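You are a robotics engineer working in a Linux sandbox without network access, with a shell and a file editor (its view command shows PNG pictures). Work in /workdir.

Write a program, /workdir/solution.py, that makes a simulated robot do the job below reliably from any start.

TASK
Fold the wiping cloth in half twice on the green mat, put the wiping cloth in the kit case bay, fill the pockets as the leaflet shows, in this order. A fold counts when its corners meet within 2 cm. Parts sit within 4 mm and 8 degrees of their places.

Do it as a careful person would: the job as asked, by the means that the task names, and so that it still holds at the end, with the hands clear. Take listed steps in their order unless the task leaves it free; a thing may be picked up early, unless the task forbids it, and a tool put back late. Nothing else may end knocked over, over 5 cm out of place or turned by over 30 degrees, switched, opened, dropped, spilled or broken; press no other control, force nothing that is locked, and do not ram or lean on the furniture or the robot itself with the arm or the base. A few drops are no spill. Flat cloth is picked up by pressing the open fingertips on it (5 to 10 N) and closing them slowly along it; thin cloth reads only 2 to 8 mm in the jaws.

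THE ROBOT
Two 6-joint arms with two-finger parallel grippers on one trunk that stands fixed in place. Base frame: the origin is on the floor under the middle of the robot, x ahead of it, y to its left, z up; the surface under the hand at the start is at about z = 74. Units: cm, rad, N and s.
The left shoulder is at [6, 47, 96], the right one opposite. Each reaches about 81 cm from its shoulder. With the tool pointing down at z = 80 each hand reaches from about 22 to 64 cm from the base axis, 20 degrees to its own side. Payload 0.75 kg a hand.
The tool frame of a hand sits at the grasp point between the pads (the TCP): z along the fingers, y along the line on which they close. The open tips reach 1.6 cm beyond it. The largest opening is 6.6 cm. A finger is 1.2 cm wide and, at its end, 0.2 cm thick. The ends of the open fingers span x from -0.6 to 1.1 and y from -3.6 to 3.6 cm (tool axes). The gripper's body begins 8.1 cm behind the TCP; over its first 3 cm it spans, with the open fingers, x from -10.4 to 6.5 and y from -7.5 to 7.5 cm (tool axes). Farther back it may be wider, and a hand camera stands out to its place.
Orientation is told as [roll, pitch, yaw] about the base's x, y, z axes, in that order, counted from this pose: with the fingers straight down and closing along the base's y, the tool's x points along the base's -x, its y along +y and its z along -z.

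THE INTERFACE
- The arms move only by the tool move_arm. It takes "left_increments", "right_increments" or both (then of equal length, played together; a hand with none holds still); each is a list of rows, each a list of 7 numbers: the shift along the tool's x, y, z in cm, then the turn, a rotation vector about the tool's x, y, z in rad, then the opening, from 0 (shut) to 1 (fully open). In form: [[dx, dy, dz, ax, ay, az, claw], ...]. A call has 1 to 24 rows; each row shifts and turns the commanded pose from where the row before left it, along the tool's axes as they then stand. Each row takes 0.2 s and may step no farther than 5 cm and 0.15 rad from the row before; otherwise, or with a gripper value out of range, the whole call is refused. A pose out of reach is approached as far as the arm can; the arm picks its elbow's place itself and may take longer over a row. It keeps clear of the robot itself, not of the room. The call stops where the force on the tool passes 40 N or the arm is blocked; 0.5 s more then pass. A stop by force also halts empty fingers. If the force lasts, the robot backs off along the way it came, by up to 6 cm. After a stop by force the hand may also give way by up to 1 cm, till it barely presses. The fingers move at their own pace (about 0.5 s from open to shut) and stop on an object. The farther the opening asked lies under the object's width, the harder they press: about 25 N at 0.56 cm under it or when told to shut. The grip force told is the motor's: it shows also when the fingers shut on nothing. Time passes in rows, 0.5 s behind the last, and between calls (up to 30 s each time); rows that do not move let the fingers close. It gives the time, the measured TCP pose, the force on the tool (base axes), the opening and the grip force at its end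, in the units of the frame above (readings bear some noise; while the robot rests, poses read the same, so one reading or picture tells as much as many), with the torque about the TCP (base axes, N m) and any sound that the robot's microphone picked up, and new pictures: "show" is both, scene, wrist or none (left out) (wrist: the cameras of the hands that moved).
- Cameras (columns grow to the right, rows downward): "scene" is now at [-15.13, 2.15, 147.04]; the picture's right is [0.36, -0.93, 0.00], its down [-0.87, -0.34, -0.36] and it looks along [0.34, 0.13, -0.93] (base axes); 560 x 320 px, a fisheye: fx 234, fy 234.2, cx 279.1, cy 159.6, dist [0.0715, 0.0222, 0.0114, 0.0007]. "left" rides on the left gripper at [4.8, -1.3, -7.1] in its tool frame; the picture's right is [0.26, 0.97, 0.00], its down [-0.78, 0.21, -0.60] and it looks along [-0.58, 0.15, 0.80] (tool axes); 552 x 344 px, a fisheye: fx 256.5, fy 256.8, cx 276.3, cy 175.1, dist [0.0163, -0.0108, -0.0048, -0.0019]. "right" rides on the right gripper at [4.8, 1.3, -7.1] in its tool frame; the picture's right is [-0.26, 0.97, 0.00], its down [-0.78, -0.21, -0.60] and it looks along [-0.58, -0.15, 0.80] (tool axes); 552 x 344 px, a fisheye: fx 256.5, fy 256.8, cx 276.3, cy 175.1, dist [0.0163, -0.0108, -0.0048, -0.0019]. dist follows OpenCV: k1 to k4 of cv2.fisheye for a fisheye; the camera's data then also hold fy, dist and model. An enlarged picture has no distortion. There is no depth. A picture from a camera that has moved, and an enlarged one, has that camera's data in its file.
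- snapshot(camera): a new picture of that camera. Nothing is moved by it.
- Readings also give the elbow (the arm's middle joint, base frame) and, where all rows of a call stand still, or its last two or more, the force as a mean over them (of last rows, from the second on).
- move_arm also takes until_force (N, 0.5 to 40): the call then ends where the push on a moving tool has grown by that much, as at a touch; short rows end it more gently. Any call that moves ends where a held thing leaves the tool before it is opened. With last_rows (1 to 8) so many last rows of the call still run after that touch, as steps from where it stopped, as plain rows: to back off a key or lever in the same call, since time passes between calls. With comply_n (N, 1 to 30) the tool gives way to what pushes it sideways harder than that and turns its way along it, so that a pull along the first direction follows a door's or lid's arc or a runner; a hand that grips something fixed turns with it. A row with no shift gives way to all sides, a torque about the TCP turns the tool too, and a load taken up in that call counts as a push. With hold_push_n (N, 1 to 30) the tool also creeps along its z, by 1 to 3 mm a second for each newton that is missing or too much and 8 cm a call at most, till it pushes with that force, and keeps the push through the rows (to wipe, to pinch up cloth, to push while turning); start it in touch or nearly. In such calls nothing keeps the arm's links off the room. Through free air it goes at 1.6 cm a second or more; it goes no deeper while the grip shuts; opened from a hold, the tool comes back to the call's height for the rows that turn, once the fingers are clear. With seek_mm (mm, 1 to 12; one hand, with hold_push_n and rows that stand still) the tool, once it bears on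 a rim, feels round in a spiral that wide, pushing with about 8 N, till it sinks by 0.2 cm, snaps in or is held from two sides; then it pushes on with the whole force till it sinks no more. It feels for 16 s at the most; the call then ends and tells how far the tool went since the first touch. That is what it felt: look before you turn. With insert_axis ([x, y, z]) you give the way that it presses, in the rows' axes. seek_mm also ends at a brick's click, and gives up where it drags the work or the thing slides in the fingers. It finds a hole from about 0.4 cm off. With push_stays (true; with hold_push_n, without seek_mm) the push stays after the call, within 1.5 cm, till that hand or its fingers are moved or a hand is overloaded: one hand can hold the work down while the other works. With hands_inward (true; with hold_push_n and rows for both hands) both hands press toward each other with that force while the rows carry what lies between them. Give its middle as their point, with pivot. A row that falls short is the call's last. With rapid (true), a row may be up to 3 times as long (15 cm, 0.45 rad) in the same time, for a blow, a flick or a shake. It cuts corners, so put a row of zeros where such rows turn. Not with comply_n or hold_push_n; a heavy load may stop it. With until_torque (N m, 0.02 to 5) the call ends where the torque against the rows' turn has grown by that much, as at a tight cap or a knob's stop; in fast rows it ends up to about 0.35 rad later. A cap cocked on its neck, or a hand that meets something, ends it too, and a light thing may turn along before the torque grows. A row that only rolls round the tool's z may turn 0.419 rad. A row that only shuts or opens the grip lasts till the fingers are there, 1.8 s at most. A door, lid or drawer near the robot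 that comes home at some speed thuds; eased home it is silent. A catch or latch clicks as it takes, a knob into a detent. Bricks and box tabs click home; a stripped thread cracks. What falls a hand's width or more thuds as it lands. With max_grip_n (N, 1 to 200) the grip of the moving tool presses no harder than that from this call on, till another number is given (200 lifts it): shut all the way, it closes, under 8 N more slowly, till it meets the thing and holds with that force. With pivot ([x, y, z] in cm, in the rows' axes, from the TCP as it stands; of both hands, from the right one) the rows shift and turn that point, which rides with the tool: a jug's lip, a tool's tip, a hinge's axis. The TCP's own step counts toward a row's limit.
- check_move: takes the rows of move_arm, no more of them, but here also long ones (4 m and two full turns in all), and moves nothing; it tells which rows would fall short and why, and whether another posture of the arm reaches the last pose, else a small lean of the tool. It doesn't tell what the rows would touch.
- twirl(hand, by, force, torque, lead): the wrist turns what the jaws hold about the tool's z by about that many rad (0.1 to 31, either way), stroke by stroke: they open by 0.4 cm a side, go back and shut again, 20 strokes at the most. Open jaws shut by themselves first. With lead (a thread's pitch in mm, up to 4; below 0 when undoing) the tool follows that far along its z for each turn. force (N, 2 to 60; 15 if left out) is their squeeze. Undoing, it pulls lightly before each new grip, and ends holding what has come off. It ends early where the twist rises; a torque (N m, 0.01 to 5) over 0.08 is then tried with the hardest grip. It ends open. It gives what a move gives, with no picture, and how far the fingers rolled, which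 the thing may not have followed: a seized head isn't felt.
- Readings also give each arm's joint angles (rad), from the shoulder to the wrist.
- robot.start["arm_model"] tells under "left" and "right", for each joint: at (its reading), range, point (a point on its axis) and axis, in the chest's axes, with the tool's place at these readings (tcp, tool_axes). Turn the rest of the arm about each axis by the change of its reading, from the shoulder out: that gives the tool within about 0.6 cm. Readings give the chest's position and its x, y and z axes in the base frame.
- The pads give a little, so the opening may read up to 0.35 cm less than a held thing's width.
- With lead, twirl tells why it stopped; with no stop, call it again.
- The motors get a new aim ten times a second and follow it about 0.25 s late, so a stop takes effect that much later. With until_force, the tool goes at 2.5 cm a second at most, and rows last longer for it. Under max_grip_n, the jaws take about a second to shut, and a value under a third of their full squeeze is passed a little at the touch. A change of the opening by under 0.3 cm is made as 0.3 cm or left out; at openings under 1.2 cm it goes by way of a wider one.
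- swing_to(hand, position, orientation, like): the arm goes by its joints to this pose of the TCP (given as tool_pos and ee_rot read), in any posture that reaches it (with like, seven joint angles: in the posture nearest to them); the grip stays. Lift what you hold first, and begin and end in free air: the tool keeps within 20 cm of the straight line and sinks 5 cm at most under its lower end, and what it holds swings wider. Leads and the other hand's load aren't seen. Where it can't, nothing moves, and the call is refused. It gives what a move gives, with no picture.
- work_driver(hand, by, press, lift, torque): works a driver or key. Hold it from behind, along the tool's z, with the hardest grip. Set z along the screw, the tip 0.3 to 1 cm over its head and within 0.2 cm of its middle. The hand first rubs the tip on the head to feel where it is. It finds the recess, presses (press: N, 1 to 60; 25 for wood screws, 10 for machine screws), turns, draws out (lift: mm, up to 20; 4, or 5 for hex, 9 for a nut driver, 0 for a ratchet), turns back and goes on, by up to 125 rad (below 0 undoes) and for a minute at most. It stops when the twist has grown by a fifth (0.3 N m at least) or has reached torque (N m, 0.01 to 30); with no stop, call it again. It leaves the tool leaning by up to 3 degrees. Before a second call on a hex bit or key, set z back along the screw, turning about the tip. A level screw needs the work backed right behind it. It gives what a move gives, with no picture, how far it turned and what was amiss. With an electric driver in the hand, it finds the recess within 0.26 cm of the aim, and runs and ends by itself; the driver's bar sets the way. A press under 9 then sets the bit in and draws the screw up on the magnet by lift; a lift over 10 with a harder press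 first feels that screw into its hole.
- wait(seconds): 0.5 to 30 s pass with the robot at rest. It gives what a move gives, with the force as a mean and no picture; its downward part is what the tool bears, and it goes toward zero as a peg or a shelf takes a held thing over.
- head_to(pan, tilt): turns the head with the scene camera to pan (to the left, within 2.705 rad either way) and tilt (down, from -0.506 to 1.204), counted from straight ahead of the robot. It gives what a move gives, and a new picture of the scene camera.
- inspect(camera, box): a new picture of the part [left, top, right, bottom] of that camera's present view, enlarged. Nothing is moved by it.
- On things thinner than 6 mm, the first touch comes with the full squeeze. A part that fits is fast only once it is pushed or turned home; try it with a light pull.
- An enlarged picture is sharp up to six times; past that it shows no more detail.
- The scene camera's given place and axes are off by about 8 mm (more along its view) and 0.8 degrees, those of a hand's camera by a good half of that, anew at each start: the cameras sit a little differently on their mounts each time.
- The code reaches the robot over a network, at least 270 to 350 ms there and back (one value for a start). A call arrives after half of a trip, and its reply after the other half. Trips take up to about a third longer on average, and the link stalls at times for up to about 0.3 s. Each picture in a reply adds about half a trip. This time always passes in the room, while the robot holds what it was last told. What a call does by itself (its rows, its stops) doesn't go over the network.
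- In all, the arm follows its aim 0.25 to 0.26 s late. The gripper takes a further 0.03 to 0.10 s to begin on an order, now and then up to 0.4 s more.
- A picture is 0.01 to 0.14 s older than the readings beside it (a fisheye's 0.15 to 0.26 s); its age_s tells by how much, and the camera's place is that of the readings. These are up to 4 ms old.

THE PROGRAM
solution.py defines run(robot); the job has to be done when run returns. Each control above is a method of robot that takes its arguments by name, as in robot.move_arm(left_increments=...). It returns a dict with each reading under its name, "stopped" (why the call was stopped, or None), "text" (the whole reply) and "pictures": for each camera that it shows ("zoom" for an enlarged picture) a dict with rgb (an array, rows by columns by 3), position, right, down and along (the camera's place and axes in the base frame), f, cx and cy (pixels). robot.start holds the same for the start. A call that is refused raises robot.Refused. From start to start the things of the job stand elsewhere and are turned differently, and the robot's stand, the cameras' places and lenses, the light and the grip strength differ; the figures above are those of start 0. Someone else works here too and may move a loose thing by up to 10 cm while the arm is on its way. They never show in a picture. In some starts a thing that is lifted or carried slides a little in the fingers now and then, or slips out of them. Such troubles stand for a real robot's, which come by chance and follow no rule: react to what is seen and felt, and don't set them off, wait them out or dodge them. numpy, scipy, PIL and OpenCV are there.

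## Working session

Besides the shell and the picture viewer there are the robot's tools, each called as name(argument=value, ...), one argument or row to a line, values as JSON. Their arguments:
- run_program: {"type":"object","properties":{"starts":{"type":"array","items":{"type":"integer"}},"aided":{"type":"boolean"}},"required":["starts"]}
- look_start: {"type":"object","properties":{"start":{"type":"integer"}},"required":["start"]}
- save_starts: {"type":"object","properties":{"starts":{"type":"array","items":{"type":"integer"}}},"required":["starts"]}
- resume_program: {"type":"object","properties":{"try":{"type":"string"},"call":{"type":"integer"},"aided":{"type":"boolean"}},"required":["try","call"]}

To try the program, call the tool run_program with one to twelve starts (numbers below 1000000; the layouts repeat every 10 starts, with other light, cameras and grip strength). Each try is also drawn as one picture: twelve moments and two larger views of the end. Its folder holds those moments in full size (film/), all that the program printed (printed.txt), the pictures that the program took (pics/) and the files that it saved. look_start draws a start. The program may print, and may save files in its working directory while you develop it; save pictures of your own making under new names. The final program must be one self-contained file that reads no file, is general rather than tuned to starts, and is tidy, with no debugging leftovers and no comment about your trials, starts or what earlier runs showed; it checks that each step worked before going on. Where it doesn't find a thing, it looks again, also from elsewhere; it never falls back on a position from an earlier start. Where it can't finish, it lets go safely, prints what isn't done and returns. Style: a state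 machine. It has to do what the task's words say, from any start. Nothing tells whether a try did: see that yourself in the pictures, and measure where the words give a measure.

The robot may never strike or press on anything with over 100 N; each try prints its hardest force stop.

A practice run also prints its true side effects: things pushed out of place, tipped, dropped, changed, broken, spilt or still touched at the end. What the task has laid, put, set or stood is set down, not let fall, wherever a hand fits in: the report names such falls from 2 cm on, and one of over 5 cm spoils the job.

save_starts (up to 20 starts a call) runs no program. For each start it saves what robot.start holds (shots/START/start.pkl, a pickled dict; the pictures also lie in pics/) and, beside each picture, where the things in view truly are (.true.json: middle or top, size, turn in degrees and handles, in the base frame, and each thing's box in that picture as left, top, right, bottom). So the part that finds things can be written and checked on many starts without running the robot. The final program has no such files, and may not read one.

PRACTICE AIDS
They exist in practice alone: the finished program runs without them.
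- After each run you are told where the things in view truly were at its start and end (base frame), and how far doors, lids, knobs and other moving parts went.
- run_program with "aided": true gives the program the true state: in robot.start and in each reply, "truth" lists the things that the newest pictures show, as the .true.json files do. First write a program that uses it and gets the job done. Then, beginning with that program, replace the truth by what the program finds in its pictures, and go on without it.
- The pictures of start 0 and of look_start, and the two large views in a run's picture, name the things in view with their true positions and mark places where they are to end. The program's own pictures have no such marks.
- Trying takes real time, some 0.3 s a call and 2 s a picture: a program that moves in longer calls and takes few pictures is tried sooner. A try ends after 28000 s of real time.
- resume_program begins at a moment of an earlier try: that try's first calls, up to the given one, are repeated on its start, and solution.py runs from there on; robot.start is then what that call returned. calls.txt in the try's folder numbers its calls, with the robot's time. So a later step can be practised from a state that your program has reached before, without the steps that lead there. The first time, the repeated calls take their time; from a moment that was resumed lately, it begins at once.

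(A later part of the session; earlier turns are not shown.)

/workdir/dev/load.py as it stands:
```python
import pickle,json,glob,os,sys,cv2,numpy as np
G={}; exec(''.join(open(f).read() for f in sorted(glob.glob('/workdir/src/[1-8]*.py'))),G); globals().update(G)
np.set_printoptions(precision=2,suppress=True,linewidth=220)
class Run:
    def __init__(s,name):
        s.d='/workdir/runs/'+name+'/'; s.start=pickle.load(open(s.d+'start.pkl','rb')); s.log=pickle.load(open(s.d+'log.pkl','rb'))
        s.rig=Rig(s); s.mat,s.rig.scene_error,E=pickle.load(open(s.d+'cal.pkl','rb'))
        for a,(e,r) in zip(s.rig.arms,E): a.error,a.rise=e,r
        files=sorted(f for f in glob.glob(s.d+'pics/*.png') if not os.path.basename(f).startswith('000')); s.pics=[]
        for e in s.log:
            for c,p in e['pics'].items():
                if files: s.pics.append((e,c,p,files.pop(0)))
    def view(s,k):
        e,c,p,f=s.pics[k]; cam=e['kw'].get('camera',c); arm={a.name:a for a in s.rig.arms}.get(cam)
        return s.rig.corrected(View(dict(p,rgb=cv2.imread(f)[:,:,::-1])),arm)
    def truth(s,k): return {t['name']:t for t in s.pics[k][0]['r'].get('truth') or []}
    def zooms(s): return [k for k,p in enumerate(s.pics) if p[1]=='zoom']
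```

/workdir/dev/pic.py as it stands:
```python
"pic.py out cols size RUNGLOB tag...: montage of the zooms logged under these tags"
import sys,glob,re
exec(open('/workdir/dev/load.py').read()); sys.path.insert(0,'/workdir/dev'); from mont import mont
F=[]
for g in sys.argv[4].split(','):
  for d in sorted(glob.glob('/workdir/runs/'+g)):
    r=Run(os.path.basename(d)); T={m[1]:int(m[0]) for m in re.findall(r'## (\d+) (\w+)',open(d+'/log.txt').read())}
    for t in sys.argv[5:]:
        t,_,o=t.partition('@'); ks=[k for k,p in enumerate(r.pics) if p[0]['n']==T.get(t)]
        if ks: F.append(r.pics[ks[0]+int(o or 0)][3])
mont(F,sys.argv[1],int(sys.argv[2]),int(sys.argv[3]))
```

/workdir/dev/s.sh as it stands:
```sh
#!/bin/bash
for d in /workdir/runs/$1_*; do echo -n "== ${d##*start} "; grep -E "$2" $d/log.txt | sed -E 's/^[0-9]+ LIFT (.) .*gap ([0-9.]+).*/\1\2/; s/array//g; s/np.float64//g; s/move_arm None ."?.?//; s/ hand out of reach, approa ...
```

run_program(
  starts=[1,12,23,35,46,57,68,79,80,91,103,115],
  aided=true,
)

```text
start 1: the program ran to its end; ended at 205 s after 103 calls; force stops 1, the hardest at 40 N; side effects: none; picture: runs/029_start1/film.png
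truly, at the start (base frame, cm): wiping cloth middle [48.6, -0.1, 74.1], its own corners [[30.6, 15.3, 74.1], [33.2, -16.9, 74.1], [65.5, -14.9, 74.1], [62.9, 17.3, 74.1]], 100% lying open; green mat top [48.5, 0.0, 74.0], turned -90.0 degrees; kit case bay top [41.4, -34.6, 74.4], turned -110.0 degrees; kit case middle [46.9, -36.6, 76.0], turned -110.0 degrees; air duster can middle [58.2, 45.7, 78.8], turned 67.0 degrees; swab tube middle [27.6, 26.1, 78.2], turned 11.0 degrees; solvent bottle middle [38.5, 38.1, 78.2], turned -166.0 degrees; grease stick middle [49.1, 36.4, 77.7], turned -159.0 degrees; wipes box middle [48.0, 29.0, 76.9], turned 17.0 degrees; ferrule cleaner middle [68.4, 27.1, 78.0], turned -70.0 degrees; eye loupe middle [55.3, 38.1, 76.5], turned -148.0 degrees; dust cap pot middle [63.0, 27.1, 76.5], turned -57.0 degrees
truly, at the end (base frame, cm): wiping cloth middle [42.0, -29.7, 76.2], its own corners [[35.2, -38.9, 76.2], [44.1, -21.2, 74.1], [33.0, -38.1, 74.5], [34.2, -38.5, 74.7]], 27% lying open; green mat top [48.5, 0.0, 74.0], turned -90.0 degrees; kit case bay top [41.4, -34.6, 74.4], turned -110.0 degrees; kit case middle [46.9, -36.6, 76.0], turned -110.0 degrees; air duster can middle [58.2, 45.7, 78.8], turned 67.0 degrees; swab tube middle [27.6, 26.1, 78.2], turned 11.0 degrees; solvent bottle middle [38.5, 38.1, 78.2], turned -166.0 degrees; grease stick middle [49.1, 36.4, 77.7], turned -159.0 degrees; wipes box middle [48.0, 29.0, 76.9], turned 17.0 degrees; ferrule cleaner middle [68.4, 27.1, 78.0], turned -70.0 degrees; eye loupe middle [55.3, 38.1, 76.5], turned -148.0 degrees; dust cap pot middle [63.0, 27.1, 76.5], turned -57.0 degrees; black coax jumper middle [34.1, -59.0, 74.3]; black coax plug middle [42.7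, -56.6, 74.7], turned 86.0 degrees; black coax plug middle [42.7, -61.4, 74.7], turned 85.0 degrees; yellow coax plug middle [50.3, -56.6, 74.7], turned -93.0 degrees

start 12: the program ran to its end; ended at 61 s after 30 calls; force stops 0; side effects: kit cloth is still touched; picture: runs/029_start12/film.png
truly, at the start (base frame, cm): wiping cloth middle [46.5, 2.5, 74.1], its own corners [[28.0, 17.2, 74.1], [31.8, -14.9, 74.1], [63.9, -11.6, 74.1], [60.1, 20.4, 74.1]], 100% lying open; green mat top [48.5, 0.0, 74.0], turned -90.0 degrees; kit case bay top [45.9, -32.7, 74.4], turned -87.0 degrees; kit case middle [51.8, -32.4, 76.0], turned -87.0 degrees; air duster can middle [33.8, 42.9, 78.8], turned 108.0 degrees; swab tube middle [44.9, 26.8, 78.2], turned 20.0 degrees; solvent bottle middle [50.8, 31.5, 78.2], turned 27.0 degrees; grease stick middle [67.6, 42.3, 77.7], turned 81.0 degrees; wipes box middle [47.7, 41.4, 76.9], turned -134.0 degrees; ferrule cleaner middle [68.7, 27.5, 78.0], turned 110.0 degrees; eye loupe middle [54.2, 44.1, 76.5], turned -32.0 degrees; dust cap pot middle [31.1, 31.9, 76.5], turned -146.0 degrees
truly, at the end (base frame, cm): wiping cloth middle [46.2, 4.5, 74.6], its own corners [[29.9, 19.2, 74.1], [33.0, -13.0, 74.1], [64.5, -7.3, 74.1], [54.5, 23.4, 74.1]], 93% lying open; green mat top [48.5, 0.0, 74.0], turned -90.0 degrees; kit case bay top [45.9, -32.7, 74.4], turned -87.0 degrees; kit case middle [51.8, -32.4, 76.0], turned -87.0 degrees; air duster can middle [33.8, 42.9, 78.8], turned 108.0 degrees; swab tube middle [44.9, 26.8, 78.2], turned 20.0 degrees; solvent bottle middle [50.8, 31.5, 78.2], turned 27.0 degrees; wipes box middle [47.7, 41.4, 76.9], turned -134.0 degrees; ferrule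 cleaner middle [68.7, 27.5, 78.0], turned 110.0 degrees; eye loupe middle [54.2, 44.1, 76.5], turned -32.0 degrees; dust cap pot middle [31.1, 31.9, 76.5], turned -146.0 degrees; leaflet middle [81.1, -18.3, 87.3], turned -93.0 degrees

start 23: the program ran to its end; ended at 207 s after 102 calls; force stops 0; side effects: none; picture: runs/029_start23/film.png
truly, at the start (base frame, cm): wiping cloth middle [39.8, 6.1, 74.1], its own corners [[24.3, 23.9, 74.1], [22.4, -8.4, 74.1], [54.5, -10.9, 74.1], [56.5, 21.3, 74.1]], 100% lying open; green mat top [43.5, 5.0, 74.0], turned -90.0 degrees; kit case bay top [40.2, -36.2, 74.4], turned -89.0 degrees; kit case middle [46.1, -36.2, 76.0], turned -89.0 degrees; air duster can middle [51.9, 37.9, 78.8], turned -20.0 degrees; swab tube middle [30.0, 34.2, 78.2], turned 108.0 degrees; solvent bottle middle [65.4, 30.3, 78.2], turned 106.0 degrees; grease stick middle [59.5, 32.1, 77.7], turned -95.0 degrees; wipes box middle [35.9, 50.6, 76.9], turned -119.0 degrees; ferrule cleaner middle [23.8, 36.1, 78.0], turned 35.0 degrees; eye loupe middle [42.4, 40.3, 76.5], turned 45.0 degrees; dust cap pot middle [68.0, 43.3, 76.5], turned 7.0 degrees
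truly, at the end (base frame, cm): wiping cloth middle [38.6, -32.6, 76.1], its own corners [[38.5, -43.5, 77.0], [35.3, -23.4, 74.1], [34.6, -42.5, 74.5], [36.8, -44.8, 75.4]], 26% lying open; green mat top [43.5, 5.0, 74.0], turned -90.0 degrees; kit case bay top [40.2, -36.2, 74.4], turned -89.0 degrees; kit case middle [46.1, -36.2, 76.0], turned -89.0 degrees; air duster can middle [51.9, 37.9, 78.8], turned -20.0 degrees; swab tube middle [30.0, 34.2, 78.2], turned 108.0 degrees; solvent bottle middle [65.4, 30.3, 78.2], turned 106.0 degrees; grease stick middle [59.5, 32.1, 77.7], turned -95.0 degrees; wipes box middle [35.9, 50.6, 76.9], turned -119.0 degrees; ferrule cleaner middle [23.8, 36.1, 78.0], turned 35.0 degrees; eye loupe middle [42.4, 40.3, 76.5], turned 45.0 degrees; dust cap pot middle [68.0, 43.3, 76.5], turned 7.0 degrees; black coax jumper middle [29.1, -54.0, 74.3]; black coax plug middle [37.7, -56.4, 74.7], turned 85.0 degrees; black coax plug middle [37.7, -51.6, 74.7], turned 86.0 degrees; yellow coax plug middle [45.3, -56.4, 74.7], turned -91.0 degrees

start 35: the program ran to its end; ended at 205 s after 102 calls; force stops 0; side effects: none; picture: runs/029_start35/film.png
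truly, at the start (base frame, cm): wiping cloth middle [51.0, 3.8, 74.1], its own corners [[34.1, 20.3, 74.1], [34.7, -12.0, 74.1], [67.0, -12.1, 74.1], [66.5, 20.2, 74.1]], 100% lying open; green mat top [48.5, 0.0, 74.0], turned -90.0 degrees; kit case bay top [45.5, -30.7, 74.4], turned -175.0 degrees; kit case middle [46.0, -36.6, 76.0], turned -175.0 degrees; air duster can middle [63.5, 35.5, 78.8], turned 47.0 degrees; swab tube middle [46.2, 27.2, 78.2], turned -122.0 degrees; solvent bottle middle [68.9, 28.1, 78.2], turned 156.0 degrees; grease stick middle [70.5, 36.6, 77.7], turned -84.0 degrees; wipes box middle [50.7, 36.4, 76.9], turned 174.0 degrees; ferrule cleaner middle [32.8, 40.3, 78.0], turned -67.0 degrees; eye loupe middle [73.7, 21.3, 76.5], turned -116.0 degrees; dust cap pot middle [35.2, 29.7, 76.5], turned 148.0 degrees
truly, at the end (base frame, cm): wiping cloth middle [45.6, -28.7, 75.1], its own corners [[37.5, -24.9, 75.1], [37.8, -21.5, 76.7], [37.7, -21.6, 77.1], [39.4, -22.9, 76.4]], 27% lying open; green mat top [48.5, 0.0, 74.0], turned -90.0 degrees; kit case bay top [45.5, -30.7, 74.4], turned -175.0 degrees; kit case middle [46.0, -36.6, 76.0], turned -175.0 degrees; air duster can middle [63.5, 35.5, 78.8], turned 47.0 degrees; swab tube middle [46.2, 27.2, 78.2], turned -122.0 degrees; solvent bottle middle [68.9, 28.1, 78.2], turned 156.0 degrees; grease stick middle [70.5, 36.6, 77.7], turned -84.0 degrees; wipes box middle [50.7, 36.4, 76.9], turned 174.0 degrees; ferrule cleaner middle [32.8, 40.3, 78.0], turned -67.0 degrees; eye loupe middle [73.7, 21.3, 76.5], turned -116.0 degrees; dust cap pot middle [35.2, 29.7, 76.5], turned 148.0 degrees; black coax jumper middle [34.1, -59.0, 74.3]; black coax plug middle [42.7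, -56.6, 74.7], turned 86.0 degrees; black coax plug middle [42.7, -61.4, 74.7], turned 85.0 degrees; yellow coax plug middle [50.3, -56.6, 74.7], turned -93.0 degrees

start 46: the program ran to its end; ended at 204 s after 103 calls; force stops 0; side effects: none; picture: runs/029_start46/film.png
truly, at the start (base frame, cm): wiping cloth middle [43.2, 8.7, 74.1], its own corners [[24.7, 23.4, 74.1], [28.5, -8.7, 74.1], [60.6, -5.5, 74.1], [56.8, 26.6, 74.1]], 100% lying open; green mat top [43.5, 5.0, 74.0], turned -90.0 degrees; kit case bay top [38.0, -32.7, 74.4], turned -91.0 degrees; kit case middle [43.9, -32.9, 76.0], turned -91.0 degrees; air duster can middle [29.5, 54.3, 78.8], turned -9.0 degrees; swab tube middle [46.2, 38.1, 78.2], turned -157.0 degrees; solvent bottle middle [63.3, 42.7, 78.2], turned -18.0 degrees; grease stick middle [50.5, 29.3, 77.7], turned -138.0 degrees; wipes box middle [54.2, 36.0, 76.9], turned -44.0 degrees; ferrule cleaner middle [27.6, 42.9, 78.0], turned -79.0 degrees; eye loupe middle [36.3, 33.0, 76.5], turned 168.0 degrees; dust cap pot middle [27.9, 32.9, 76.5], turned 120.0 degrees; leaflet middle [72.6, -17.7, 87.3], turned -90.0 degrees
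truly, at the end (base frame, cm): wiping cloth middle [38.9, -30.5, 74.9], its own corners [[31.3, -24.6, 75.2], [32.9, -22.2, 74.5], [31.7, -21.9, 74.5], [31.5, -21.7, 74.8]], 28% lying open; green mat top [43.5, 5.0, 74.0], turned -90.0 degrees; kit case bay top [38.0, -32.7, 74.4], turned -91.0 degrees; kit case middle [43.9, -32.9, 76.0], turned -91.0 degrees; air duster can middle [29.5, 54.3, 78.8], turned -9.0 degrees; swab tube middle [46.2, 38.1, 78.2], turned -157.0 degrees; solvent bottle middle [63.3, 42.7, 78.2], turned -18.0 degrees; grease stick middle [50.5, 29.3, 77.7], turned -138.0 degrees; wipes box middle [54.2, 36.0, 76.9], turned -44.0 degrees; ferrule cleaner middle [27.6, 42.9, 78.0], turned -79.0 degrees; eye loupe middle [36.3, 33.0, 76.5], turned 168.0 degrees; dust cap pot middle [27.9, 32.9, 76.5], turned 120.0 degrees; black coax jumper middle [29.1, -54.0, 74.3]; black coax plug middle [37.7, -56.4, 74.7], turned 85.0 degrees; black coax plug middle [37.7, -51.6, 74.7], turned 86.0 degrees; yellow coax plug middle [45.3, -56.4, 74.7], turned -91.0 degrees

start 57: the program ran to its end; ended at 211 s after 103 calls; force stops 0; side effects: none; picture: runs/029_start57/film.png
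truly, at the start (base frame, cm): wiping cloth middle [43.6, 4.9, 74.1], its own corners [[25.6, 20.4, 74.1], [28.3, -11.9, 74.1], [60.5, -9.9, 74.1], [57.9, 22.3, 74.1]], 100% lying open; green mat top [43.5, 5.0, 74.0], turned -90.0 degrees; kit case bay top [32.6, -28.8, 74.4], turned -83.0 degrees; kit case middle [38.5, -28.1, 76.0], turned -83.0 degrees; air duster can middle [67.7, 31.7, 78.8], turned 178.0 degrees; swab tube middle [55.0, 39.2, 78.2], turned 94.0 degrees; solvent bottle middle [62.0, 41.6, 78.2], turned -97.0 degrees; grease stick middle [45.6, 43.5, 77.7], turned -135.0 degrees; wipes box middle [23.9, 32.2, 76.9], turned 119.0 degrees; ferrule cleaner middle [22.7, 38.9, 78.0], turned 66.0 degrees; eye loupe middle [36.2, 40.8, 76.5], turned 111.0 degrees; dust cap pot middle [40.3, 29.4, 76.5], turned 153.0 degrees
truly, at the end (base frame, cm): wiping cloth middle [32.9, -28.1, 75.0], its own corners [[23.5, -23.1, 75.8], [25.4, -20.1, 74.5], [25.4, -20.0, 74.7], [24.5, -22.3, 74.8]], 29% lying open; green mat top [43.5, 5.0, 74.0], turned -90.0 degrees; kit case bay top [32.6, -28.8, 74.4], turned -83.0 degrees; kit case middle [38.5, -28.1, 76.0], turned -83.0 degrees; air duster can middle [67.7, 31.7, 78.8], turned 178.0 degrees; swab tube middle [55.0, 39.2, 78.2], turned 94.0 degrees; solvent bottle middle [62.0, 41.6, 78.2], turned -97.0 degrees; grease stick middle [45.6, 43.5, 77.7], turned -135.0 degrees; wipes box middle [23.9, 32.2, 76.9], turned 119.0 degrees; ferrule cleaner middle [22.7, 38.9, 78.0], turned 66.0 degrees; eye loupe middle [36.2, 40.8, 76.5], turned 111.0 degrees; dust cap pot middle [40.3, 29.4, 76.5], turned 153.0 degrees; black coax jumper middle [29.1, -54.0, 74.3]; black coax plug middle [37.7, -56.4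, 74.7], turned 85.0 degrees; black coax plug middle [37.7, -51.6, 74.7], turned 86.0 degrees; yellow coax plug middle [45.3, -56.4, 74.7], turned -91.0 degrees

start 68: the program ran to its end; ended at 205 s after 104 calls; force stops 0; side effects: none; picture: runs/029_start68/film.png
truly, at the start (base frame, cm): wiping cloth middle [48.6, -0.1, 74.1], its own corners [[30.6, 15.3, 74.1], [33.2, -16.9, 74.1], [65.5, -14.9, 74.1], [62.9, 17.3, 74.1]], 100% lying open; green mat top [48.5, 0.0, 74.0], turned -90.0 degrees; kit case bay top [41.8, -32.9, 74.4], turned -96.0 degrees; kit case middle [47.6, -33.5, 76.0], turned -96.0 degrees; air duster can middle [44.8, 29.6, 78.8], turned 157.0 degrees; swab tube middle [57.2, 37.9, 78.2], turned 38.0 degrees; solvent bottle middle [71.9, 23.8, 78.2], turned -29.0 degrees; grease stick middle [65.0, 27.0, 77.7], turned -102.0 degrees; wipes box middle [45.1, 46.9, 76.9], turned 16.0 degrees; ferrule cleaner middle [29.2, 33.0, 78.0], turned -178.0 degrees; eye loupe middle [36.5, 38.9, 76.5], turned -155.0 degrees; dust cap pot middle [30.0, 27.2, 76.5], turned 41.0 degrees
truly, at the end (base frame, cm): wiping cloth middle [41.4, -29.1, 75.8], its own corners [[33.1, -38.4, 74.6], [34.3, -19.7, 78.2], [33.1, -21.8, 77.7], [33.9, -41.4, 75.6]], 35% lying open; green mat top [48.5, 0.0, 74.0], turned -90.0 degrees; kit case bay top [41.8, -32.9, 74.4], turned -96.0 degrees; kit case middle [47.6, -33.5, 76.0], turned -96.0 degrees; air duster can middle [44.8, 29.6, 78.8], turned 157.0 degrees; swab tube middle [57.2, 37.9, 78.2], turned 38.0 degrees; solvent bottle middle [71.9, 23.8, 78.2], turned -29.0 degrees; grease stick middle [65.0, 27.0, 77.7], turned -102.0 degrees; wipes box middle [45.1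, 46.9, 76.9], turned 16.0 degrees; ferrule cleaner middle [29.2, 33.0, 78.0], turned -178.0 degrees; eye loupe middle [36.5, 38.9, 76.5], turned -155.0 degrees; dust cap pot middle [30.0, 27.2, 76.5], turned 41.0 degrees; black coax jumper middle [34.1, -59.0, 74.3]; black coax plug middle [42.7, -56.6, 74.7], turned 86.0 degrees; black coax plug middle [42.7, -61.4, 74.7], turned 85.0 degrees; yellow coax plug middle [50.3, -56.6, 74.7], turned -93.0 degrees

start 79: the program ran to its end; ended at 211 s after 103 calls; force stops 0; side effects: none; picture: runs/029_start79/film.png
truly, at the start (base frame, cm): wiping cloth middle [44.6, -0.9, 74.1], its own corners [[30.2, 17.8, 74.1], [26.3, -14.3, 74.1], [58.3, -18.8, 74.1], [62.2, 13.3, 74.1]], 100% lying open; green mat top [48.5, 0.0, 74.0], turned -90.0 degrees; kit case bay top [42.6, -38.0, 74.4], turned -76.0 degrees; kit case middle [48.4, -36.5, 76.0], turned -76.0 degrees; air duster can middle [40.0, 27.9, 78.8], turned 179.0 degrees; swab tube middle [34.0, 39.7, 78.2], turned -139.0 degrees; solvent bottle middle [31.2, 33.3, 78.2], turned 16.0 degrees; grease stick middle [50.8, 37.9, 77.7], turned -91.0 degrees; wipes box middle [58.6, 46.1, 76.9], turned -178.0 degrees; ferrule cleaner middle [54.2, 30.2, 78.0], turned -49.0 degrees; eye loupe middle [75.5, 21.2, 76.5], turned -29.0 degrees; dust cap pot middle [40.5, 35.8, 76.5], turned -48.0 degrees
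truly, at the end (base frame, cm): wiping cloth middle [40.3, -36.5, 76.2], its own corners [[41.1, -47.2, 75.4], [36.8, -25.4, 74.1], [38.0, -48.8, 74.5], [37.1, -49.6, 74.6]], 28% lying open; green mat top [48.5, 0.0, 74.0], turned -90.0 degrees; kit case bay top [42.6, -38.0, 74.4], turned -76.0 degrees; kit case middle [48.4, -36.6, 76.0], turned -76.0 degrees; air duster can middle [40.0, 27.9, 78.8], turned 179.0 degrees; swab tube middle [34.0, 39.7, 78.2], turned -139.0 degrees; solvent bottle middle [31.2, 33.3, 78.2], turned 16.0 degrees; grease stick middle [50.8, 37.9, 77.7], turned -91.0 degrees; wipes box middle [58.6, 46.1, 76.9], turned -178.0 degrees; ferrule cleaner middle [54.2, 30.2, 78.0], turned -49.0 degrees; eye loupe middle [75.5, 21.2, 76.5], turned -29.0 degrees; dust cap pot middle [40.5, 35.8, 76.5], turned -48.0 degrees; black coax jumper middle [34.1, -59.0, 74.3]; black coax plug middle [42.7, -56.6, 74.7], turned 86.0 degrees; black coax plug middle [42.7, -61.4, 74.7], turned 85.0 degrees; yellow coax plug middle [50.3, -56.6, 74.7], turned -93.0 degrees

start 80: the program ran to its end; ended at 204 s after 106 calls; force stops 0; side effects: none; picture: runs/029_start80/film.png
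truly, at the start (base frame, cm): wiping cloth middle [48.6, 9.9, 74.1], its own corners [[30.6, 25.3, 74.1], [33.3, -6.9, 74.1], [65.5, -4.9, 74.1], [62.9, 27.3, 74.1]], 100% lying open; green mat top [48.5, 10.0, 74.0], turned -90.0 degrees; kit case bay top [52.5, -25.8, 74.4], turned 86.0 degrees; kit case middle [46.6, -25.3, 76.0], turned 86.0 degrees; air duster can middle [72.6, 31.2, 78.8], turned -16.0 degrees; swab tube middle [32.3, 37.9, 78.2], turned -21.0 degrees; solvent bottle middle [58.7, 54.7, 78.2], turned -72.0 degrees; grease stick middle [49.1, 57.6, 77.7], turned 135.0 degrees; wipes box middle [37.7, 56.0, 76.9], turned -66.0 degrees; ferrule cleaner middle [59.5, 42.1, 78.0], turned 2.0 degrees; eye loupe middle [31.7, 58.3, 76.5], turned 137.0 degrees; dust cap pot middle [51.2, 33.6, 76.5], turned 147.0 degrees; leaflet middle [77.6, -9.1, 87.3], turned -85.0 degrees
truly, at the end (base frame, cm): wiping cloth middle [52.2, -23.6, 75.5], its own corners [[48.1, -32.3, 74.9], [46.2, -27.8, 74.5], [45.3, -28.4, 74.5], [47.4, -32.5, 75.7]], 23% lying open; green mat top [48.5, 10.0, 74.0], turned -90.0 degrees; kit case bay top [52.5, -25.8, 74.4], turned 86.0 degrees; kit case middle [46.6, -25.3, 76.0], turned 86.0 degrees; air duster can middle [72.6, 31.2, 78.8], turned -16.0 degrees; swab tube middle [32.3, 37.9, 78.2], turned -21.0 degrees; solvent bottle middle [58.7, 54.7, 78.2], turned -72.0 degrees; grease stick middle [49.1, 57.6, 77.7], turned 135.0 degrees; wipes box middle [37.7, 56.0, 76.9], turned -66.0 degrees; ferrule cleaner middle [59.5, 42.1, 78.0], turned 2.0 degrees; eye loupe middle [31.7, 58.3, 76.5], turned 137.0 degrees; dust cap pot middle [51.2, 33.6, 76.5], turned 147.0 degrees; black coax jumper middle [34.1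, -49.0, 74.3]; black coax plug middle [42.7, -51.4, 74.7], turned 85.0 degrees; black coax plug middle [42.7, -46.6, 74.7], turned 86.0 degrees; aerial board middle [40.0, -75.0, 76.1], turned -90.0 degrees

start 91: the program ran to its end; ended at 205 s after 103 calls; force stops 0; side effects: none; picture: runs/029_start91/film.png
truly, at the start (base frame, cm): wiping cloth middle [48.6, -0.1, 74.1], its own corners [[30.6, 15.3, 74.1], [33.2, -16.9, 74.1], [65.5, -14.9, 74.1], [62.9, 17.3, 74.1]], 100% lying open; green mat top [48.5, 0.0, 74.0], turned -90.0 degrees; kit case bay top [41.4, -34.6, 74.4], turned -110.0 degrees; kit case middle [46.9, -36.6, 76.0], turned -110.0 degrees; air duster can middle [58.2, 45.7, 78.8], turned 67.0 degrees; swab tube middle [27.6, 26.1, 78.2], turned 11.0 degrees; solvent bottle middle [38.5, 38.1, 78.2], turned -166.0 degrees; grease stick middle [49.1, 36.4, 77.7], turned -159.0 degrees; wipes box middle [48.0, 29.0, 76.9], turned 17.0 degrees; ferrule cleaner middle [68.4, 27.1, 78.0], turned -70.0 degrees; eye loupe middle [55.3, 38.1, 76.5], turned -148.0 degrees; dust cap pot middle [63.0, 27.1, 76.5], turned -57.0 degrees
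truly, at the end (base frame, cm): wiping cloth middle [40.3, -35.4, 75.8], its own corners [[35.3, -43.2, 75.3], [36.8, -42.1, 74.5], [33.7, -40.3, 74.5], [34.6, -41.3, 74.6]], 17% lying open; green mat top [48.5, 0.0, 74.0], turned -90.0 degrees; kit case bay top [41.4, -34.6, 74.4], turned -110.0 degrees; kit case middle [46.9, -36.6, 76.0], turned -110.0 degrees; air duster can middle [58.2, 45.7, 78.8], turned 67.0 degrees; swab tube middle [27.6, 26.1, 78.2], turned 11.0 degrees; solvent bottle middle [38.5, 38.1, 78.2], turned -166.0 degrees; grease stick middle [49.1, 36.4, 77.7], turned -159.0 degrees; wipes box middle [48.0, 29.0, 76.9], turned 17.0 degrees; ferrule cleaner middle [68.4, 27.1, 78.0], turned -70.0 degrees; eye loupe middle [55.3, 38.1, 76.5], turned -148.0 degrees; dust cap pot middle [63.0, 27.1, 76.5], turned -57.0 degrees; black coax jumper middle [34.1, -59.0, 74.3]; black coax plug middle [42.7, -56.6, 74.7], turned 86.0 degrees; black coax plug middle [42.7, -61.4, 74.7], turned 85.0 degrees; yellow coax plug middle [50.3, -56.6, 74.7], turned -93.0 degrees

start 103: the program ran to its end; ended at 203 s after 103 calls; force stops 0; side effects: none; picture: runs/029_start103/film.png
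truly, at the start (base frame, cm): wiping cloth middle [39.8, 6.1, 74.1], its own corners [[24.2, 23.9, 74.1], [22.4, -8.4, 74.1], [54.5, -10.9, 74.1], [56.5, 21.3, 74.1]], 100% lying open; green mat top [43.5, 5.0, 74.0], turned -90.0 degrees; kit case bay top [40.2, -36.2, 74.4], turned -89.0 degrees; kit case middle [46.1, -36.1, 76.0], turned -89.0 degrees; air duster can middle [51.9, 37.9, 78.8], turned -20.0 degrees; swab tube middle [30.0, 34.2, 78.2], turned 108.0 degrees; solvent bottle middle [65.4, 30.3, 78.2], turned 106.0 degrees; grease stick middle [59.5, 32.2, 77.7], turned -94.0 degrees; wipes box middle [35.8, 50.6, 76.9], turned -118.0 degrees; ferrule cleaner middle [23.8, 36.2, 78.0], turned 35.0 degrees; eye loupe middle [42.4, 40.3, 76.5], turned 45.0 degrees; dust cap pot middle [68.0, 43.4, 76.5], turned 7.0 degrees
truly, at the end (base frame, cm): wiping cloth middle [39.6, -35.4, 75.8], its own corners [[35.3, -46.1, 74.5], [35.6, -24.0, 77.3], [36.2, -43.6, 74.5], [34.6, -43.4, 74.5]], 22% lying open; green mat top [43.5, 5.0, 74.0], turned -90.0 degrees; kit case bay top [40.2, -36.2, 74.4], turned -89.0 degrees; kit case middle [46.1, -36.1, 76.0], turned -89.0 degrees; air duster can middle [51.9, 37.9, 78.8], turned -20.0 degrees; swab tube middle [30.0, 34.2, 78.2], turned 108.0 degrees; solvent bottle middle [65.4, 30.3, 78.2], turned 106.0 degrees; grease stick middle [59.5, 32.2, 77.7], turned -94.0 degrees; wipes box middle [35.8, 50.6, 76.9], turned -118.0 degrees; ferrule cleaner middle [23.8, 36.2, 78.0], turned 35.0 degrees; eye loupe middle [42.4, 40.3, 76.5], turned 45.0 degrees; dust cap pot middle [68.0, 43.4, 76.5], turned 7.0 degrees; black coax jumper middle [29.1, -54.0, 74.3]; black coax plug middle [37.7, -56.4, 74.7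], turned 85.0 degrees; black coax plug middle [37.7, -51.6, 74.7], turned 86.0 degrees; yellow coax plug middle [45.3, -56.4, 74.7], turned -91.0 degrees

start 115: the program ran to its end; ended at 222 s after 103 calls; force stops 0; side effects: none; picture: runs/029_start115/film.png
truly, at the start (base frame, cm): wiping cloth middle [51.0, 3.8, 74.1], its own corners [[34.1, 20.3, 74.1], [34.7, -12.0, 74.1], [67.0, -12.1, 74.1], [66.5, 20.2, 74.1]], 100% lying open; green mat top [48.5, 0.0, 74.0], turned -90.0 degrees; kit case bay top [45.5, -30.7, 74.4], turned -175.0 degrees; kit case middle [46.0, -36.6, 76.0], turned -175.0 degrees; air duster can middle [63.5, 35.5, 78.8], turned 47.0 degrees; swab tube middle [46.2, 27.2, 78.2], turned -122.0 degrees; solvent bottle middle [68.9, 28.1, 78.2], turned 156.0 degrees; grease stick middle [70.5, 36.6, 77.7], turned -84.0 degrees; wipes box middle [50.7, 36.4, 76.9], turned 174.0 degrees; ferrule cleaner middle [32.8, 40.3, 78.0], turned -67.0 degrees; eye loupe middle [73.7, 21.3, 76.5], turned -116.0 degrees; dust cap pot middle [35.2, 29.7, 76.5], turned 148.0 degrees
truly, at the end (base frame, cm): wiping cloth middle [40.6, -27.3, 76.2], its own corners [[47.4, -20.1, 78.9], [30.8, -21.3, 74.1], [38.5, -39.9, 74.5], [38.0, -38.3, 75.8]], 29% lying open; green mat top [48.5, 0.0, 74.0], turned -90.0 degrees; kit case bay top [45.4, -30.7, 74.4], turned -175.0 degrees; kit case middle [46.0, -36.6, 76.0], turned -175.0 degrees; air duster can middle [63.5, 35.5, 78.8], turned 47.0 degrees; swab tube middle [46.2, 27.2, 78.2], turned -122.0 degrees; solvent bottle middle [68.9, 28.1, 78.2], turned 156.0 degrees; grease stick middle [70.5, 36.6, 77.7], turned -84.0 degrees; wipes box middle [50.7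, 36.4, 76.9], turned 174.0 degrees; ferrule cleaner middle [32.8, 40.3, 78.0], turned -67.0 degrees; eye loupe middle [73.7, 21.3, 76.5], turned -116.0 degrees; dust cap pot middle [35.2, 29.7, 76.5], turned 148.0 degrees; black coax jumper middle [34.1, -59.0, 74.3]; black coax plug middle [42.7, -56.6, 74.7], turned 86.0 degrees; black coax plug middle [42.7, -61.4, 74.7], turned 85.0 degrees; yellow coax plug middle [50.3, -56.6, 74.7], turned -93.0 degrees
```

```bash
cd /workdir; dev/s.sh 029 'VAR|MISS|LIFT|!!|depth' 150 | sed 's/|/\n    /g' | grep -v '^ *[lr][0-9]' | grep -v MISS1 | cut -c1-170; python3 dev/pic.py view/a.png 6 320 '029_*' fold2
```

```text
== 1 VAR {'op2': 4.2, 'hem': 4.6, 'mode': 'scoop', 'inset3': 5}
    depth [(2.4), (2.8)]
    MISS2 [[2.4, -0.1, 1.6], [0.4, 0.1, 0.1], [-0.4, -0.1, 0.2], [0.6, -0.2, 0.5]] pairs [2.1 0.7 2.6 1. ] diag [3.1 0.6] xy 2.8
    MISST [[0.0, -2.2, 1.6], [0.1, -0.3, 0.1], [-0.1, 0.3, 0.2], [-0.2, -0.7, 0.5]] pairs [1.9 0.7 2.4 1. ] diag [2.9 0.6] xy 2.5 -0.0
     !! 89 move_arm stopped in row 6 (right hand): the force on the tool passed its limit at 40 N (the readings are from after the stop); the commanded po
    depth 6.027389817007431 -1.9318894788057561
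    MISS3 [[-9.8, -0.0, 2.2], [9.8, -2.3, 0.1], [-9.8, 2.3, 0.5], [-9.8, 1.1, 0.7]] pairs [ 1.8 20.2 19.9 1.3] diag [ 2.9 19.9] xy 20.2 0.27 case [0. 0. 0
    
== 103 VAR {'op2': 3.8, 'hem': 4.2, 'mode': 'across', 'inset3': 6, 'op3': 6.6, 'deep3': 2.5}
    depth [(2.1), (2.2)]
    MISS2 [[1.0, -0.2, 0.7], [0.6, 0.2, 0.1], [-0.6, -0.2, 0.1], [0.3, -0.5, 0.4]] pairs [0.8 1.3 0.9 1. ] diag [1.7 0.8] xy 1.6
    MISST [[-0.5, -1.2, 0.6], [0.3, -0.7, 0.1], [-0.3, 0.7, 0.1], [-0.4, -0.3, 0.4]] pairs [0.9 1.4 1.1 1. ] diag [2. 0.8] xy 1.9 0.01
    depth 2.6649348841335754 -1.499975338846506
    MISS3 [[-12.3, 0.8, 0.5], [9.8, 0.1, 3.3], [-9.8, -0.1, 0.5], [-9.6, 1.5, 0.5]] pairs [ 2.8 19.8 22.3 1.6] diag [ 2.7 19.6] xy 22.1 0.22 case [0. 0. 0
    
== 115 VAR {'op2': 3.4, 'hem': 3.8, 'mode': 'across', 'inset3': 6, 'op3': 6.6, 'deep3': 2.5}
    depth [(1.8), (2.0)]
    MISS2 [[17.6, 13.9, 0.1], [-0.1, 0.6, 0.1], [0.2, -0.6, 0.1], [0.8, 0.0, 1.7]] pairs [21.9 1.2 22.2 1.8] diag [22.7 1.9] xy 22.7
    MISST [[9.8, -18.6, 0.1], [0.6, 0.0, 0.1], [-0.6, -0.0, 0.1], [-0.2, -0.7, 1.7]] pairs [20.5 1.2 20.8 1.8] diag [21.2 1.9] xy 21.2 -0.0
    depth 2.600788170345137 -2.210585853284354
    MISS3 [[9.4, -13.6, 4.9], [9.6, 3.1, 0.1], [-9.6, -3.1, 0.5], [-8.0, -2.7, 1.8]] pairs [20.7 20.1 17.3 2.1] diag [22.1 18.5] xy 21.7 0.29 case [-0.1 0
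    
== 12 VAR {'op2': 3.8, 'hem': 4.2, 'mode': 'scoop', 'inset3': 5}
    
== 23 VAR {'op2': 3.4, 'hem': 3.8, 'mode': 'scoop', 'inset3': 5}
    depth [(1.8), (1.7)]
    MISS2 [[2.9, -1.6, 1.3], [-0.1, 1.3, 0.1], [0.1, -1.3, 0.3], [1.8, -1.5, 1.7]] pairs [1.3 2.6 4.3 2.2] diag [3.1 3.7] xy 4.2
    MISST [[-1.6, -2.8, 1.3], [1.3, 0.1, 0.1], [-1.3, -0.0, 0.3], [-1.5, -1.6, 1.7]] pairs [1.3 2.6 4.3 2.1] diag [3. 3.6] xy 4.1 0.02
    depth 5.42700744893278 -3.3340029288591047
    MISS3 [[-10.5, -3.5, 3.0], [9.6, -0.3, 0.1], [-9.5, 0.4, 0.5], [-11.8, -1.8, 1.4]] pairs [ 2.7 19.1 20.6 3.3] diag [ 4.7 21.5] xy 21.5 0.26 case [0. 0
    
== 35 VAR {'op2': 4.2, 'hem': 4.6, 'mode': 'scoop', 'face': [1., 0., 0.], 'inset3': 8}
    depth [(2.4), (2.4)]
    MISS2 [[10.5, 5.6, 1.9], [0.4, 0.1, 0.1], [-0.4, -0.1, 0.2], [0.7, 2.2, 1.7]] pairs [10.4 0.8 11.6 3. ] diag [12.4 2.7] xy 12.3
    MISST [[-2.0, -1.4, 1.0], [-0.4, -0.1, 0.1], [0.4, 0.1, 0.2], [-0.6, -2.2, 1.6]] pairs [1.7 0.8 2.3 2.8] diag [3. 2.6] xy 2.9 -0.13
    depth 5.667658420073632 -0.2769081754587527
    MISS3 [[-3.3, 0.5, 1.1], [0.0, -0.1, 2.7], [-0.0, 0.1, 3.1], [-1.5, -1.5, 2.4]] pairs [3. 0.4 3.8 2.3] diag [3.9 2.1] xy 3.4 0.27 case [0. 0. 0.]
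    
== 46 VAR {'op2': 3.8, 'hem': 4.2, 'mode': 'scoop', 'face': [1., 0., 0.], 'inset3': 8}
    depth [(2.3), (2.2)]
    MISS2 [[1.0, 0.6, 1.4], [0.6, 0.4, 0.1], [-0.6, -0.4, 0.1], [-1.5, -0.3, 0.4]] pairs [2.8 1.4 1.4 1. ] diag [2.3 2.2] xy 2.7
    MISST [[-0.7, -0.6, 1.3], [-0.5, -0.4, 0.1], [0.5, 0.4, 0.1], [1.7, 0.3, 0.4]] pairs [2.8 1.4 1.2 1.3] diag [2. 2.4] xy 2.6 -0.03
    depth 5.6704926288450945 -0.1149901167983181
    MISS3 [[-2.6, 0.9, 1.2], [-0.1, -0.6, 0.5], [0.1, 0.6, 0.5], [0.3, 0.8, 0.8]] pairs [2.9 1.2 3. 0.4] diag [2.8 1.5] xy 2.9 0.28 case [0. 0. 0.]
    
== 57 VAR {'op2': 3.4, 'hem': 3.8, 'mode': 'scoop', 'face': [1., 0., 0.], 'inset3': 8}
    depth [(1.8), (1.8)]
    MISS2 [[1.2, 0.3, 1.3], [0.4, 0.0, 0.1], [-0.3, -0.0, 0.2], [0.7, -0.8, 0.5]] pairs [1.4 0.7 1.5 1.3] diag [1.9 0.9] xy 1.6
    MISST [[-1.0, -0.3, 1.6], [-0.4, -0.1, 0.1], [0.4, 0.1, 0.2], [-0.6, 0.8, 0.5]] pairs [1.6 0.8 1.6 1.3] diag [2. 0.9] xy 1.5 -0.05
    depth 5.575189247243759 0.399090566222994
    MISS3 [[-2.8, 2.2, 1.8], [-0.0, 0.0, 0.5], [0.0, -0.0, 0.7], [-2.1, 1.2, 0.8]] pairs [1.6 0.2 3.8 2.5] diag [3.8 2.4] xy 3.6 0.29 case [0. 0. 0.]
    
== 68 VAR {'op2': 4.2, 'hem': 4.6, 'mode': 'along', 'inset3': 6, 'op3': 6.0, 'deep3': 1.2}
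    depth [(2.5), (2.1)]
    MISS2 [[0.0, 5.9, 1.0], [0.4, 0.0, 0.1], [-0.4, 0.0, 0.4], [1.0, 2.3, 1.8]] pairs [3.8 0.9 6. 3. ] diag [5.9 2.9] xy 5.9
    MISST [[5.6, -1.0, 1.0], [-0.1, -0.4, 0.1], [0.1, 0.4, 0.4], [2.2, -1.4, 1.8]] pairs [3.6 0.9 5.8 3.1] diag [5.8 3. ] xy 5.8 -0.01
    depth 7.010509263825961 -1.907165502258988
    MISS3 [[-17.6, -1.2, 0.6], [1.1, -0.5, 4.2], [-1.1, 0.5, 3.7], [-20.5, -2.3, 1.6]] pairs [ 3.3 2.5 19.1 19.7] diag [16.9 21.9] xy 21.7 0.35 case [0. 0
    
== 79 VAR {'op2': 3.8, 'hem': 4.2, 'mode': 'along', 'inset3': 6, 'op3': 6.0, 'deep3': 1.2}
    depth [(2.2), (2.1)]
    MISS2 [[1.8, 1.5, 1.4], [0.2, 0.0, 0.1], [-0.2, -0.0, 0.2], [-1.2, 0.5, 0.5]] pairs [3.2 0.5 2.4 1.1] diag [2.8 1.5] xy 3.0
    MISST [[1.3, -1.7, 1.4], [0.0, -0.2, 0.1], [-0.0, 0.2, 0.2], [0.4, 1.2, 0.5]] pairs [3.2 0.5 2.3 1.2] diag [2.6 1.6] xy 3.1 0.08
    depth 6.9484817598454764 -1.3932383041659846
    MISS3 [[-10.7, -1.1, 1.4], [11.5, -2.3, 0.1], [-11.5, 2.3, 0.5], [-12.0, 3.4, 0.6]] pairs [ 4.7 23.4 22.3 1.2] diag [ 3.6 24.2] xy 24.2 0.28 case [0. 
    
== 80 VAR {'op2': 3.4, 'hem': 3.8, 'mode': 'along', 'inset3': 6, 'op3': 6.0, 'deep3': 1.2}
    depth [(1.7), (1.5)]
    MISS2 [[2.6, -0.3, 0.7], [0.4, 0.2, 0.1], [-0.4, -0.1, 0.2], [2.2, 0.4, 1.3]] pairs [1. 1. 2.3 3. ] diag [3.1 2.2] xy 3.1
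    MISST [[-0.4, -2.6, 0.7], [0.1, -0.5, 0.1], [-0.1, 0.5, 0.2], [0.3, -2.3, 1.3]] pairs [1. 1. 2.3 3. ] diag [3.2 2.2] xy 3.1 -0.01
     !! 89 move_arm stopped in row 11 (right hand): the held thing left the tool; the commanded pose is now the measured one ['right (row 10: joint 2 at i
     !! 90 right (row 1: joint 2 at its end (1 is at the shoulder); short by 0.1 cm and 0.0 rad)']
     !! 91 right (row 1: joint 2 at its end (1 is at the shoulder); short by 0.5 cm and 0.0 rad)']
     !! 92 right (row 1: joint 2 at its end (1 is at the shoulder); short by 0.5 cm and 0.0 rad)']
    depth 6.649611224480259 -1.971946910835229
    MISS3 [[-4.0, -2.7, 0.9], [0.3, -0.4, 0.5], [-0.3, 0.4, 0.5], [-4.2, -2.0, 1.7]] pairs [1.1 1.1 4.9 4.8] diag [4.8 5. ] xy 4.9 0.23 case [0. 0. 0.]
    
== 91 VAR {'op2': 4.2, 'hem': 4.6, 'mode': 'across', 'inset3': 6, 'op3': 6.6, 'deep3': 2.5}
    depth [(2.7), (2.2)]
    MISS2 [[2.9, -0.4, 1.0], [0.4, -0.2, 0.1], [-0.4, 0.2, 0.2], [0.4, 0.4, 0.5]] pairs [2.7 1. 2.7 1. ] diag [3.5 0.7] xy 3.5
    MISST [[-0.5, -2.8, 1.0], [-0.1, -0.5, 0.1], [0.1, 0.5, 0.2], [0.4, -0.5, 0.5]] pairs [2.5 1. 2.5 1. ] diag [3.5 0.7] xy 3.4 -0.02
    depth 2.6105316310146125 -2.7134559615831337
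    MISS3 [[-1.9, -0.7, 1.3], [-0.3, -1.8, 0.5], [0.3, 1.8, 0.5], [-0.3, 0.6, 0.6]] pairs [2.1 3.6 2. 1.3] diag [3.4 2.3] xy 3.6 0.17 case [0. 0. 0.]
    
```

View /workdir/view/a.png

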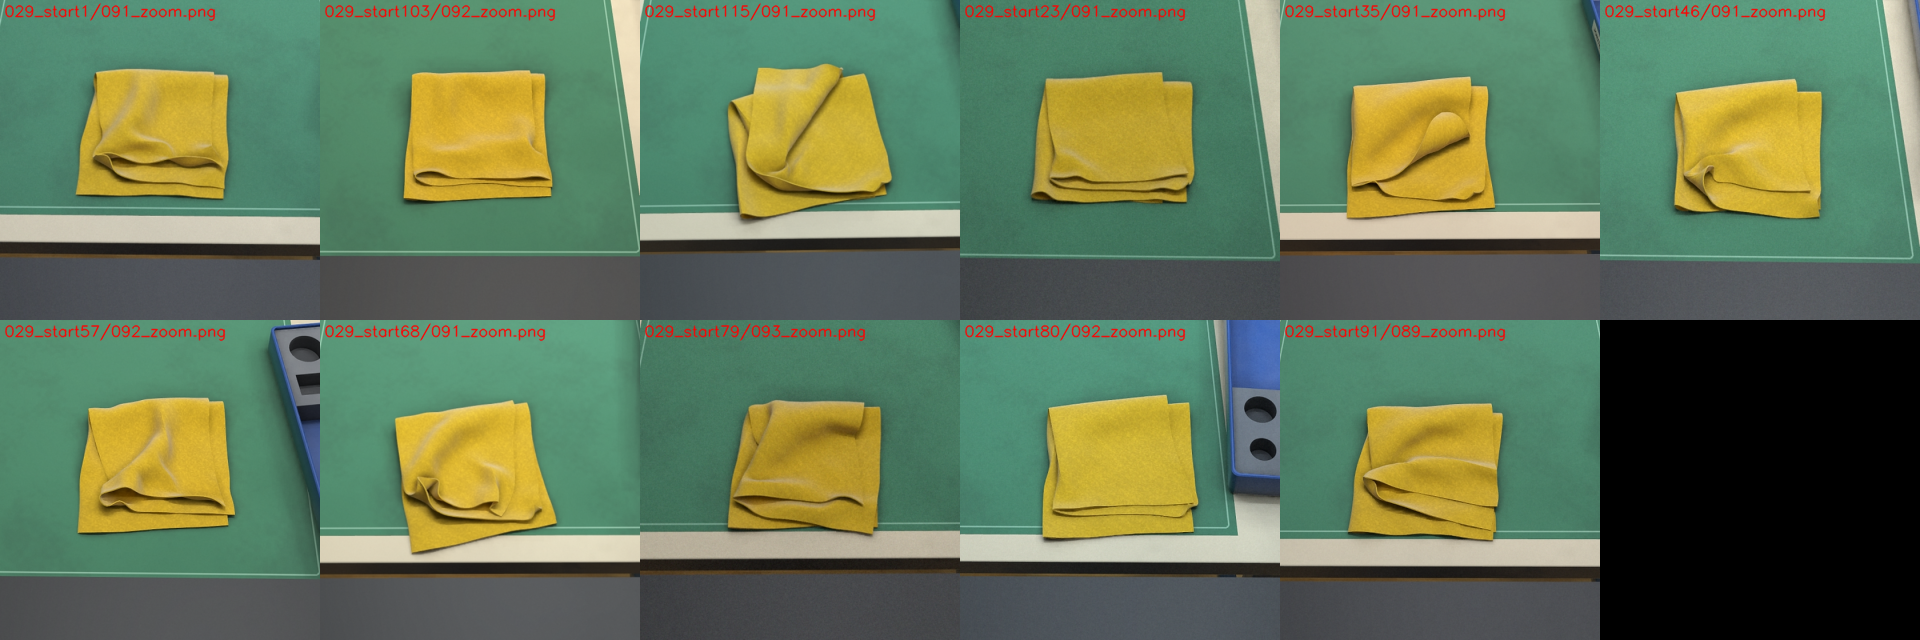

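```bash
cd /workdir; for r in 012 013 014 015 016 017 018 019 020 021 022 023 025 026 027; do d=$(ls -d runs/${r}_* | head -1); echo "#### $r $(ls -d runs/${r}_* | wc -l) $(ls $d | tr '\n' ' ' | cut -c1-80)"; done; ls -lt --time-style=+%H:%M dev/e1*.py dev/e20.py dev/prim*.py | awk '{print $6,$7}' | tr '\n' ' '; ls -ld --time-style=+%H:%M runs/*_start* | awk '{print substr($7,6,3),$6}' | sort -u -k1,1 | tr '\n' ' '
```

```text
#### 012 8 cal.pkl calls.txt film film.png log.pkl log.txt pics printed.txt solution.py sta
#### 013 12 cal.pkl calls.txt film film.png log.pkl log.txt pics printed.txt solution.py sta
#### 014 8 cal.pkl calls.txt film film.png log.pkl log.txt pics printed.txt solution.py sta
#### 015 8 cal.pkl calls.txt film film.png log.pkl log.txt pics printed.txt solution.py sta
#### 016 8 cal.pkl calls.txt film film.png log.pkl log.txt pics printed.txt solution.py sta
#### 017 8 cal.pkl calls.txt film film.png log.pkl log.txt pics printed.txt solution.py sta
#### 018 1 calls.txt film film.png log.pkl log.txt pics printed.txt solution.py start.pkl 
#### 019 1 calls.txt film film.png log.pkl log.txt pics printed.txt solution.py start.pkl 
#### 020 8 cal.pkl calls.txt film film.png log.pkl log.txt pics printed.txt solution.py sta
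#### 021 10 cal.pkl calls.txt film film.png log.pkl log.txt pics printed.txt solution.py sta
#### 022 12 cal.pkl calls.txt film film.png log.pkl log.txt pics printed.txt solution.py sta
#### 023 12 cal.pkl calls.txt film film.png log.pkl log.txt pics printed.txt solution.py sta
#### 025 1 cal.pkl calls.txt film film.png log.pkl log.txt pics printed.txt solution.py sta
#### 026 1 cal.pkl calls.txt film film.png log.pkl log.txt pics printed.txt solution.py sta
#### 027 1 cal.pkl calls.txt film film.png log.pkl log.txt pics printed.txt solution.py sta
22:41 dev/prim8.py 22:40 dev/e20.py 22:23 dev/e19.py 22:23 dev/prim7.py 22:05 dev/e18.py 22:05 dev/prim6.py 21:52 dev/e17.py 21:52 dev/prim5.py 21:43 dev/e16.py 21:30 dev/e15.py 21:30 dev/prim4.py 21:16 dev/prim3.py 21:15 dev/prim.py 21:15 dev/e14.py 21:05 dev/e13.py 21:05 dev/prim2.py 20:52 dev/e12.py 20:35 dev/e11.py 20:18 dev/e10.py 17:56 dev/e1.py 002 17:51 003 17:53 004 18:02 005 18:12 006 18:21 007 18:33 008 18:51 009 19:33 010 19:47 011 20:02 012 20:13 013 20:27 014 20:43 015 21:00 016 21:12 017 21:24 018 21:39 019 21:50 020 22:00 021 22:09 022 22:34 023 22:46 024 23:20 025 23:34 026 23:35 027 23:36 028 23:47 029 00:02 
```

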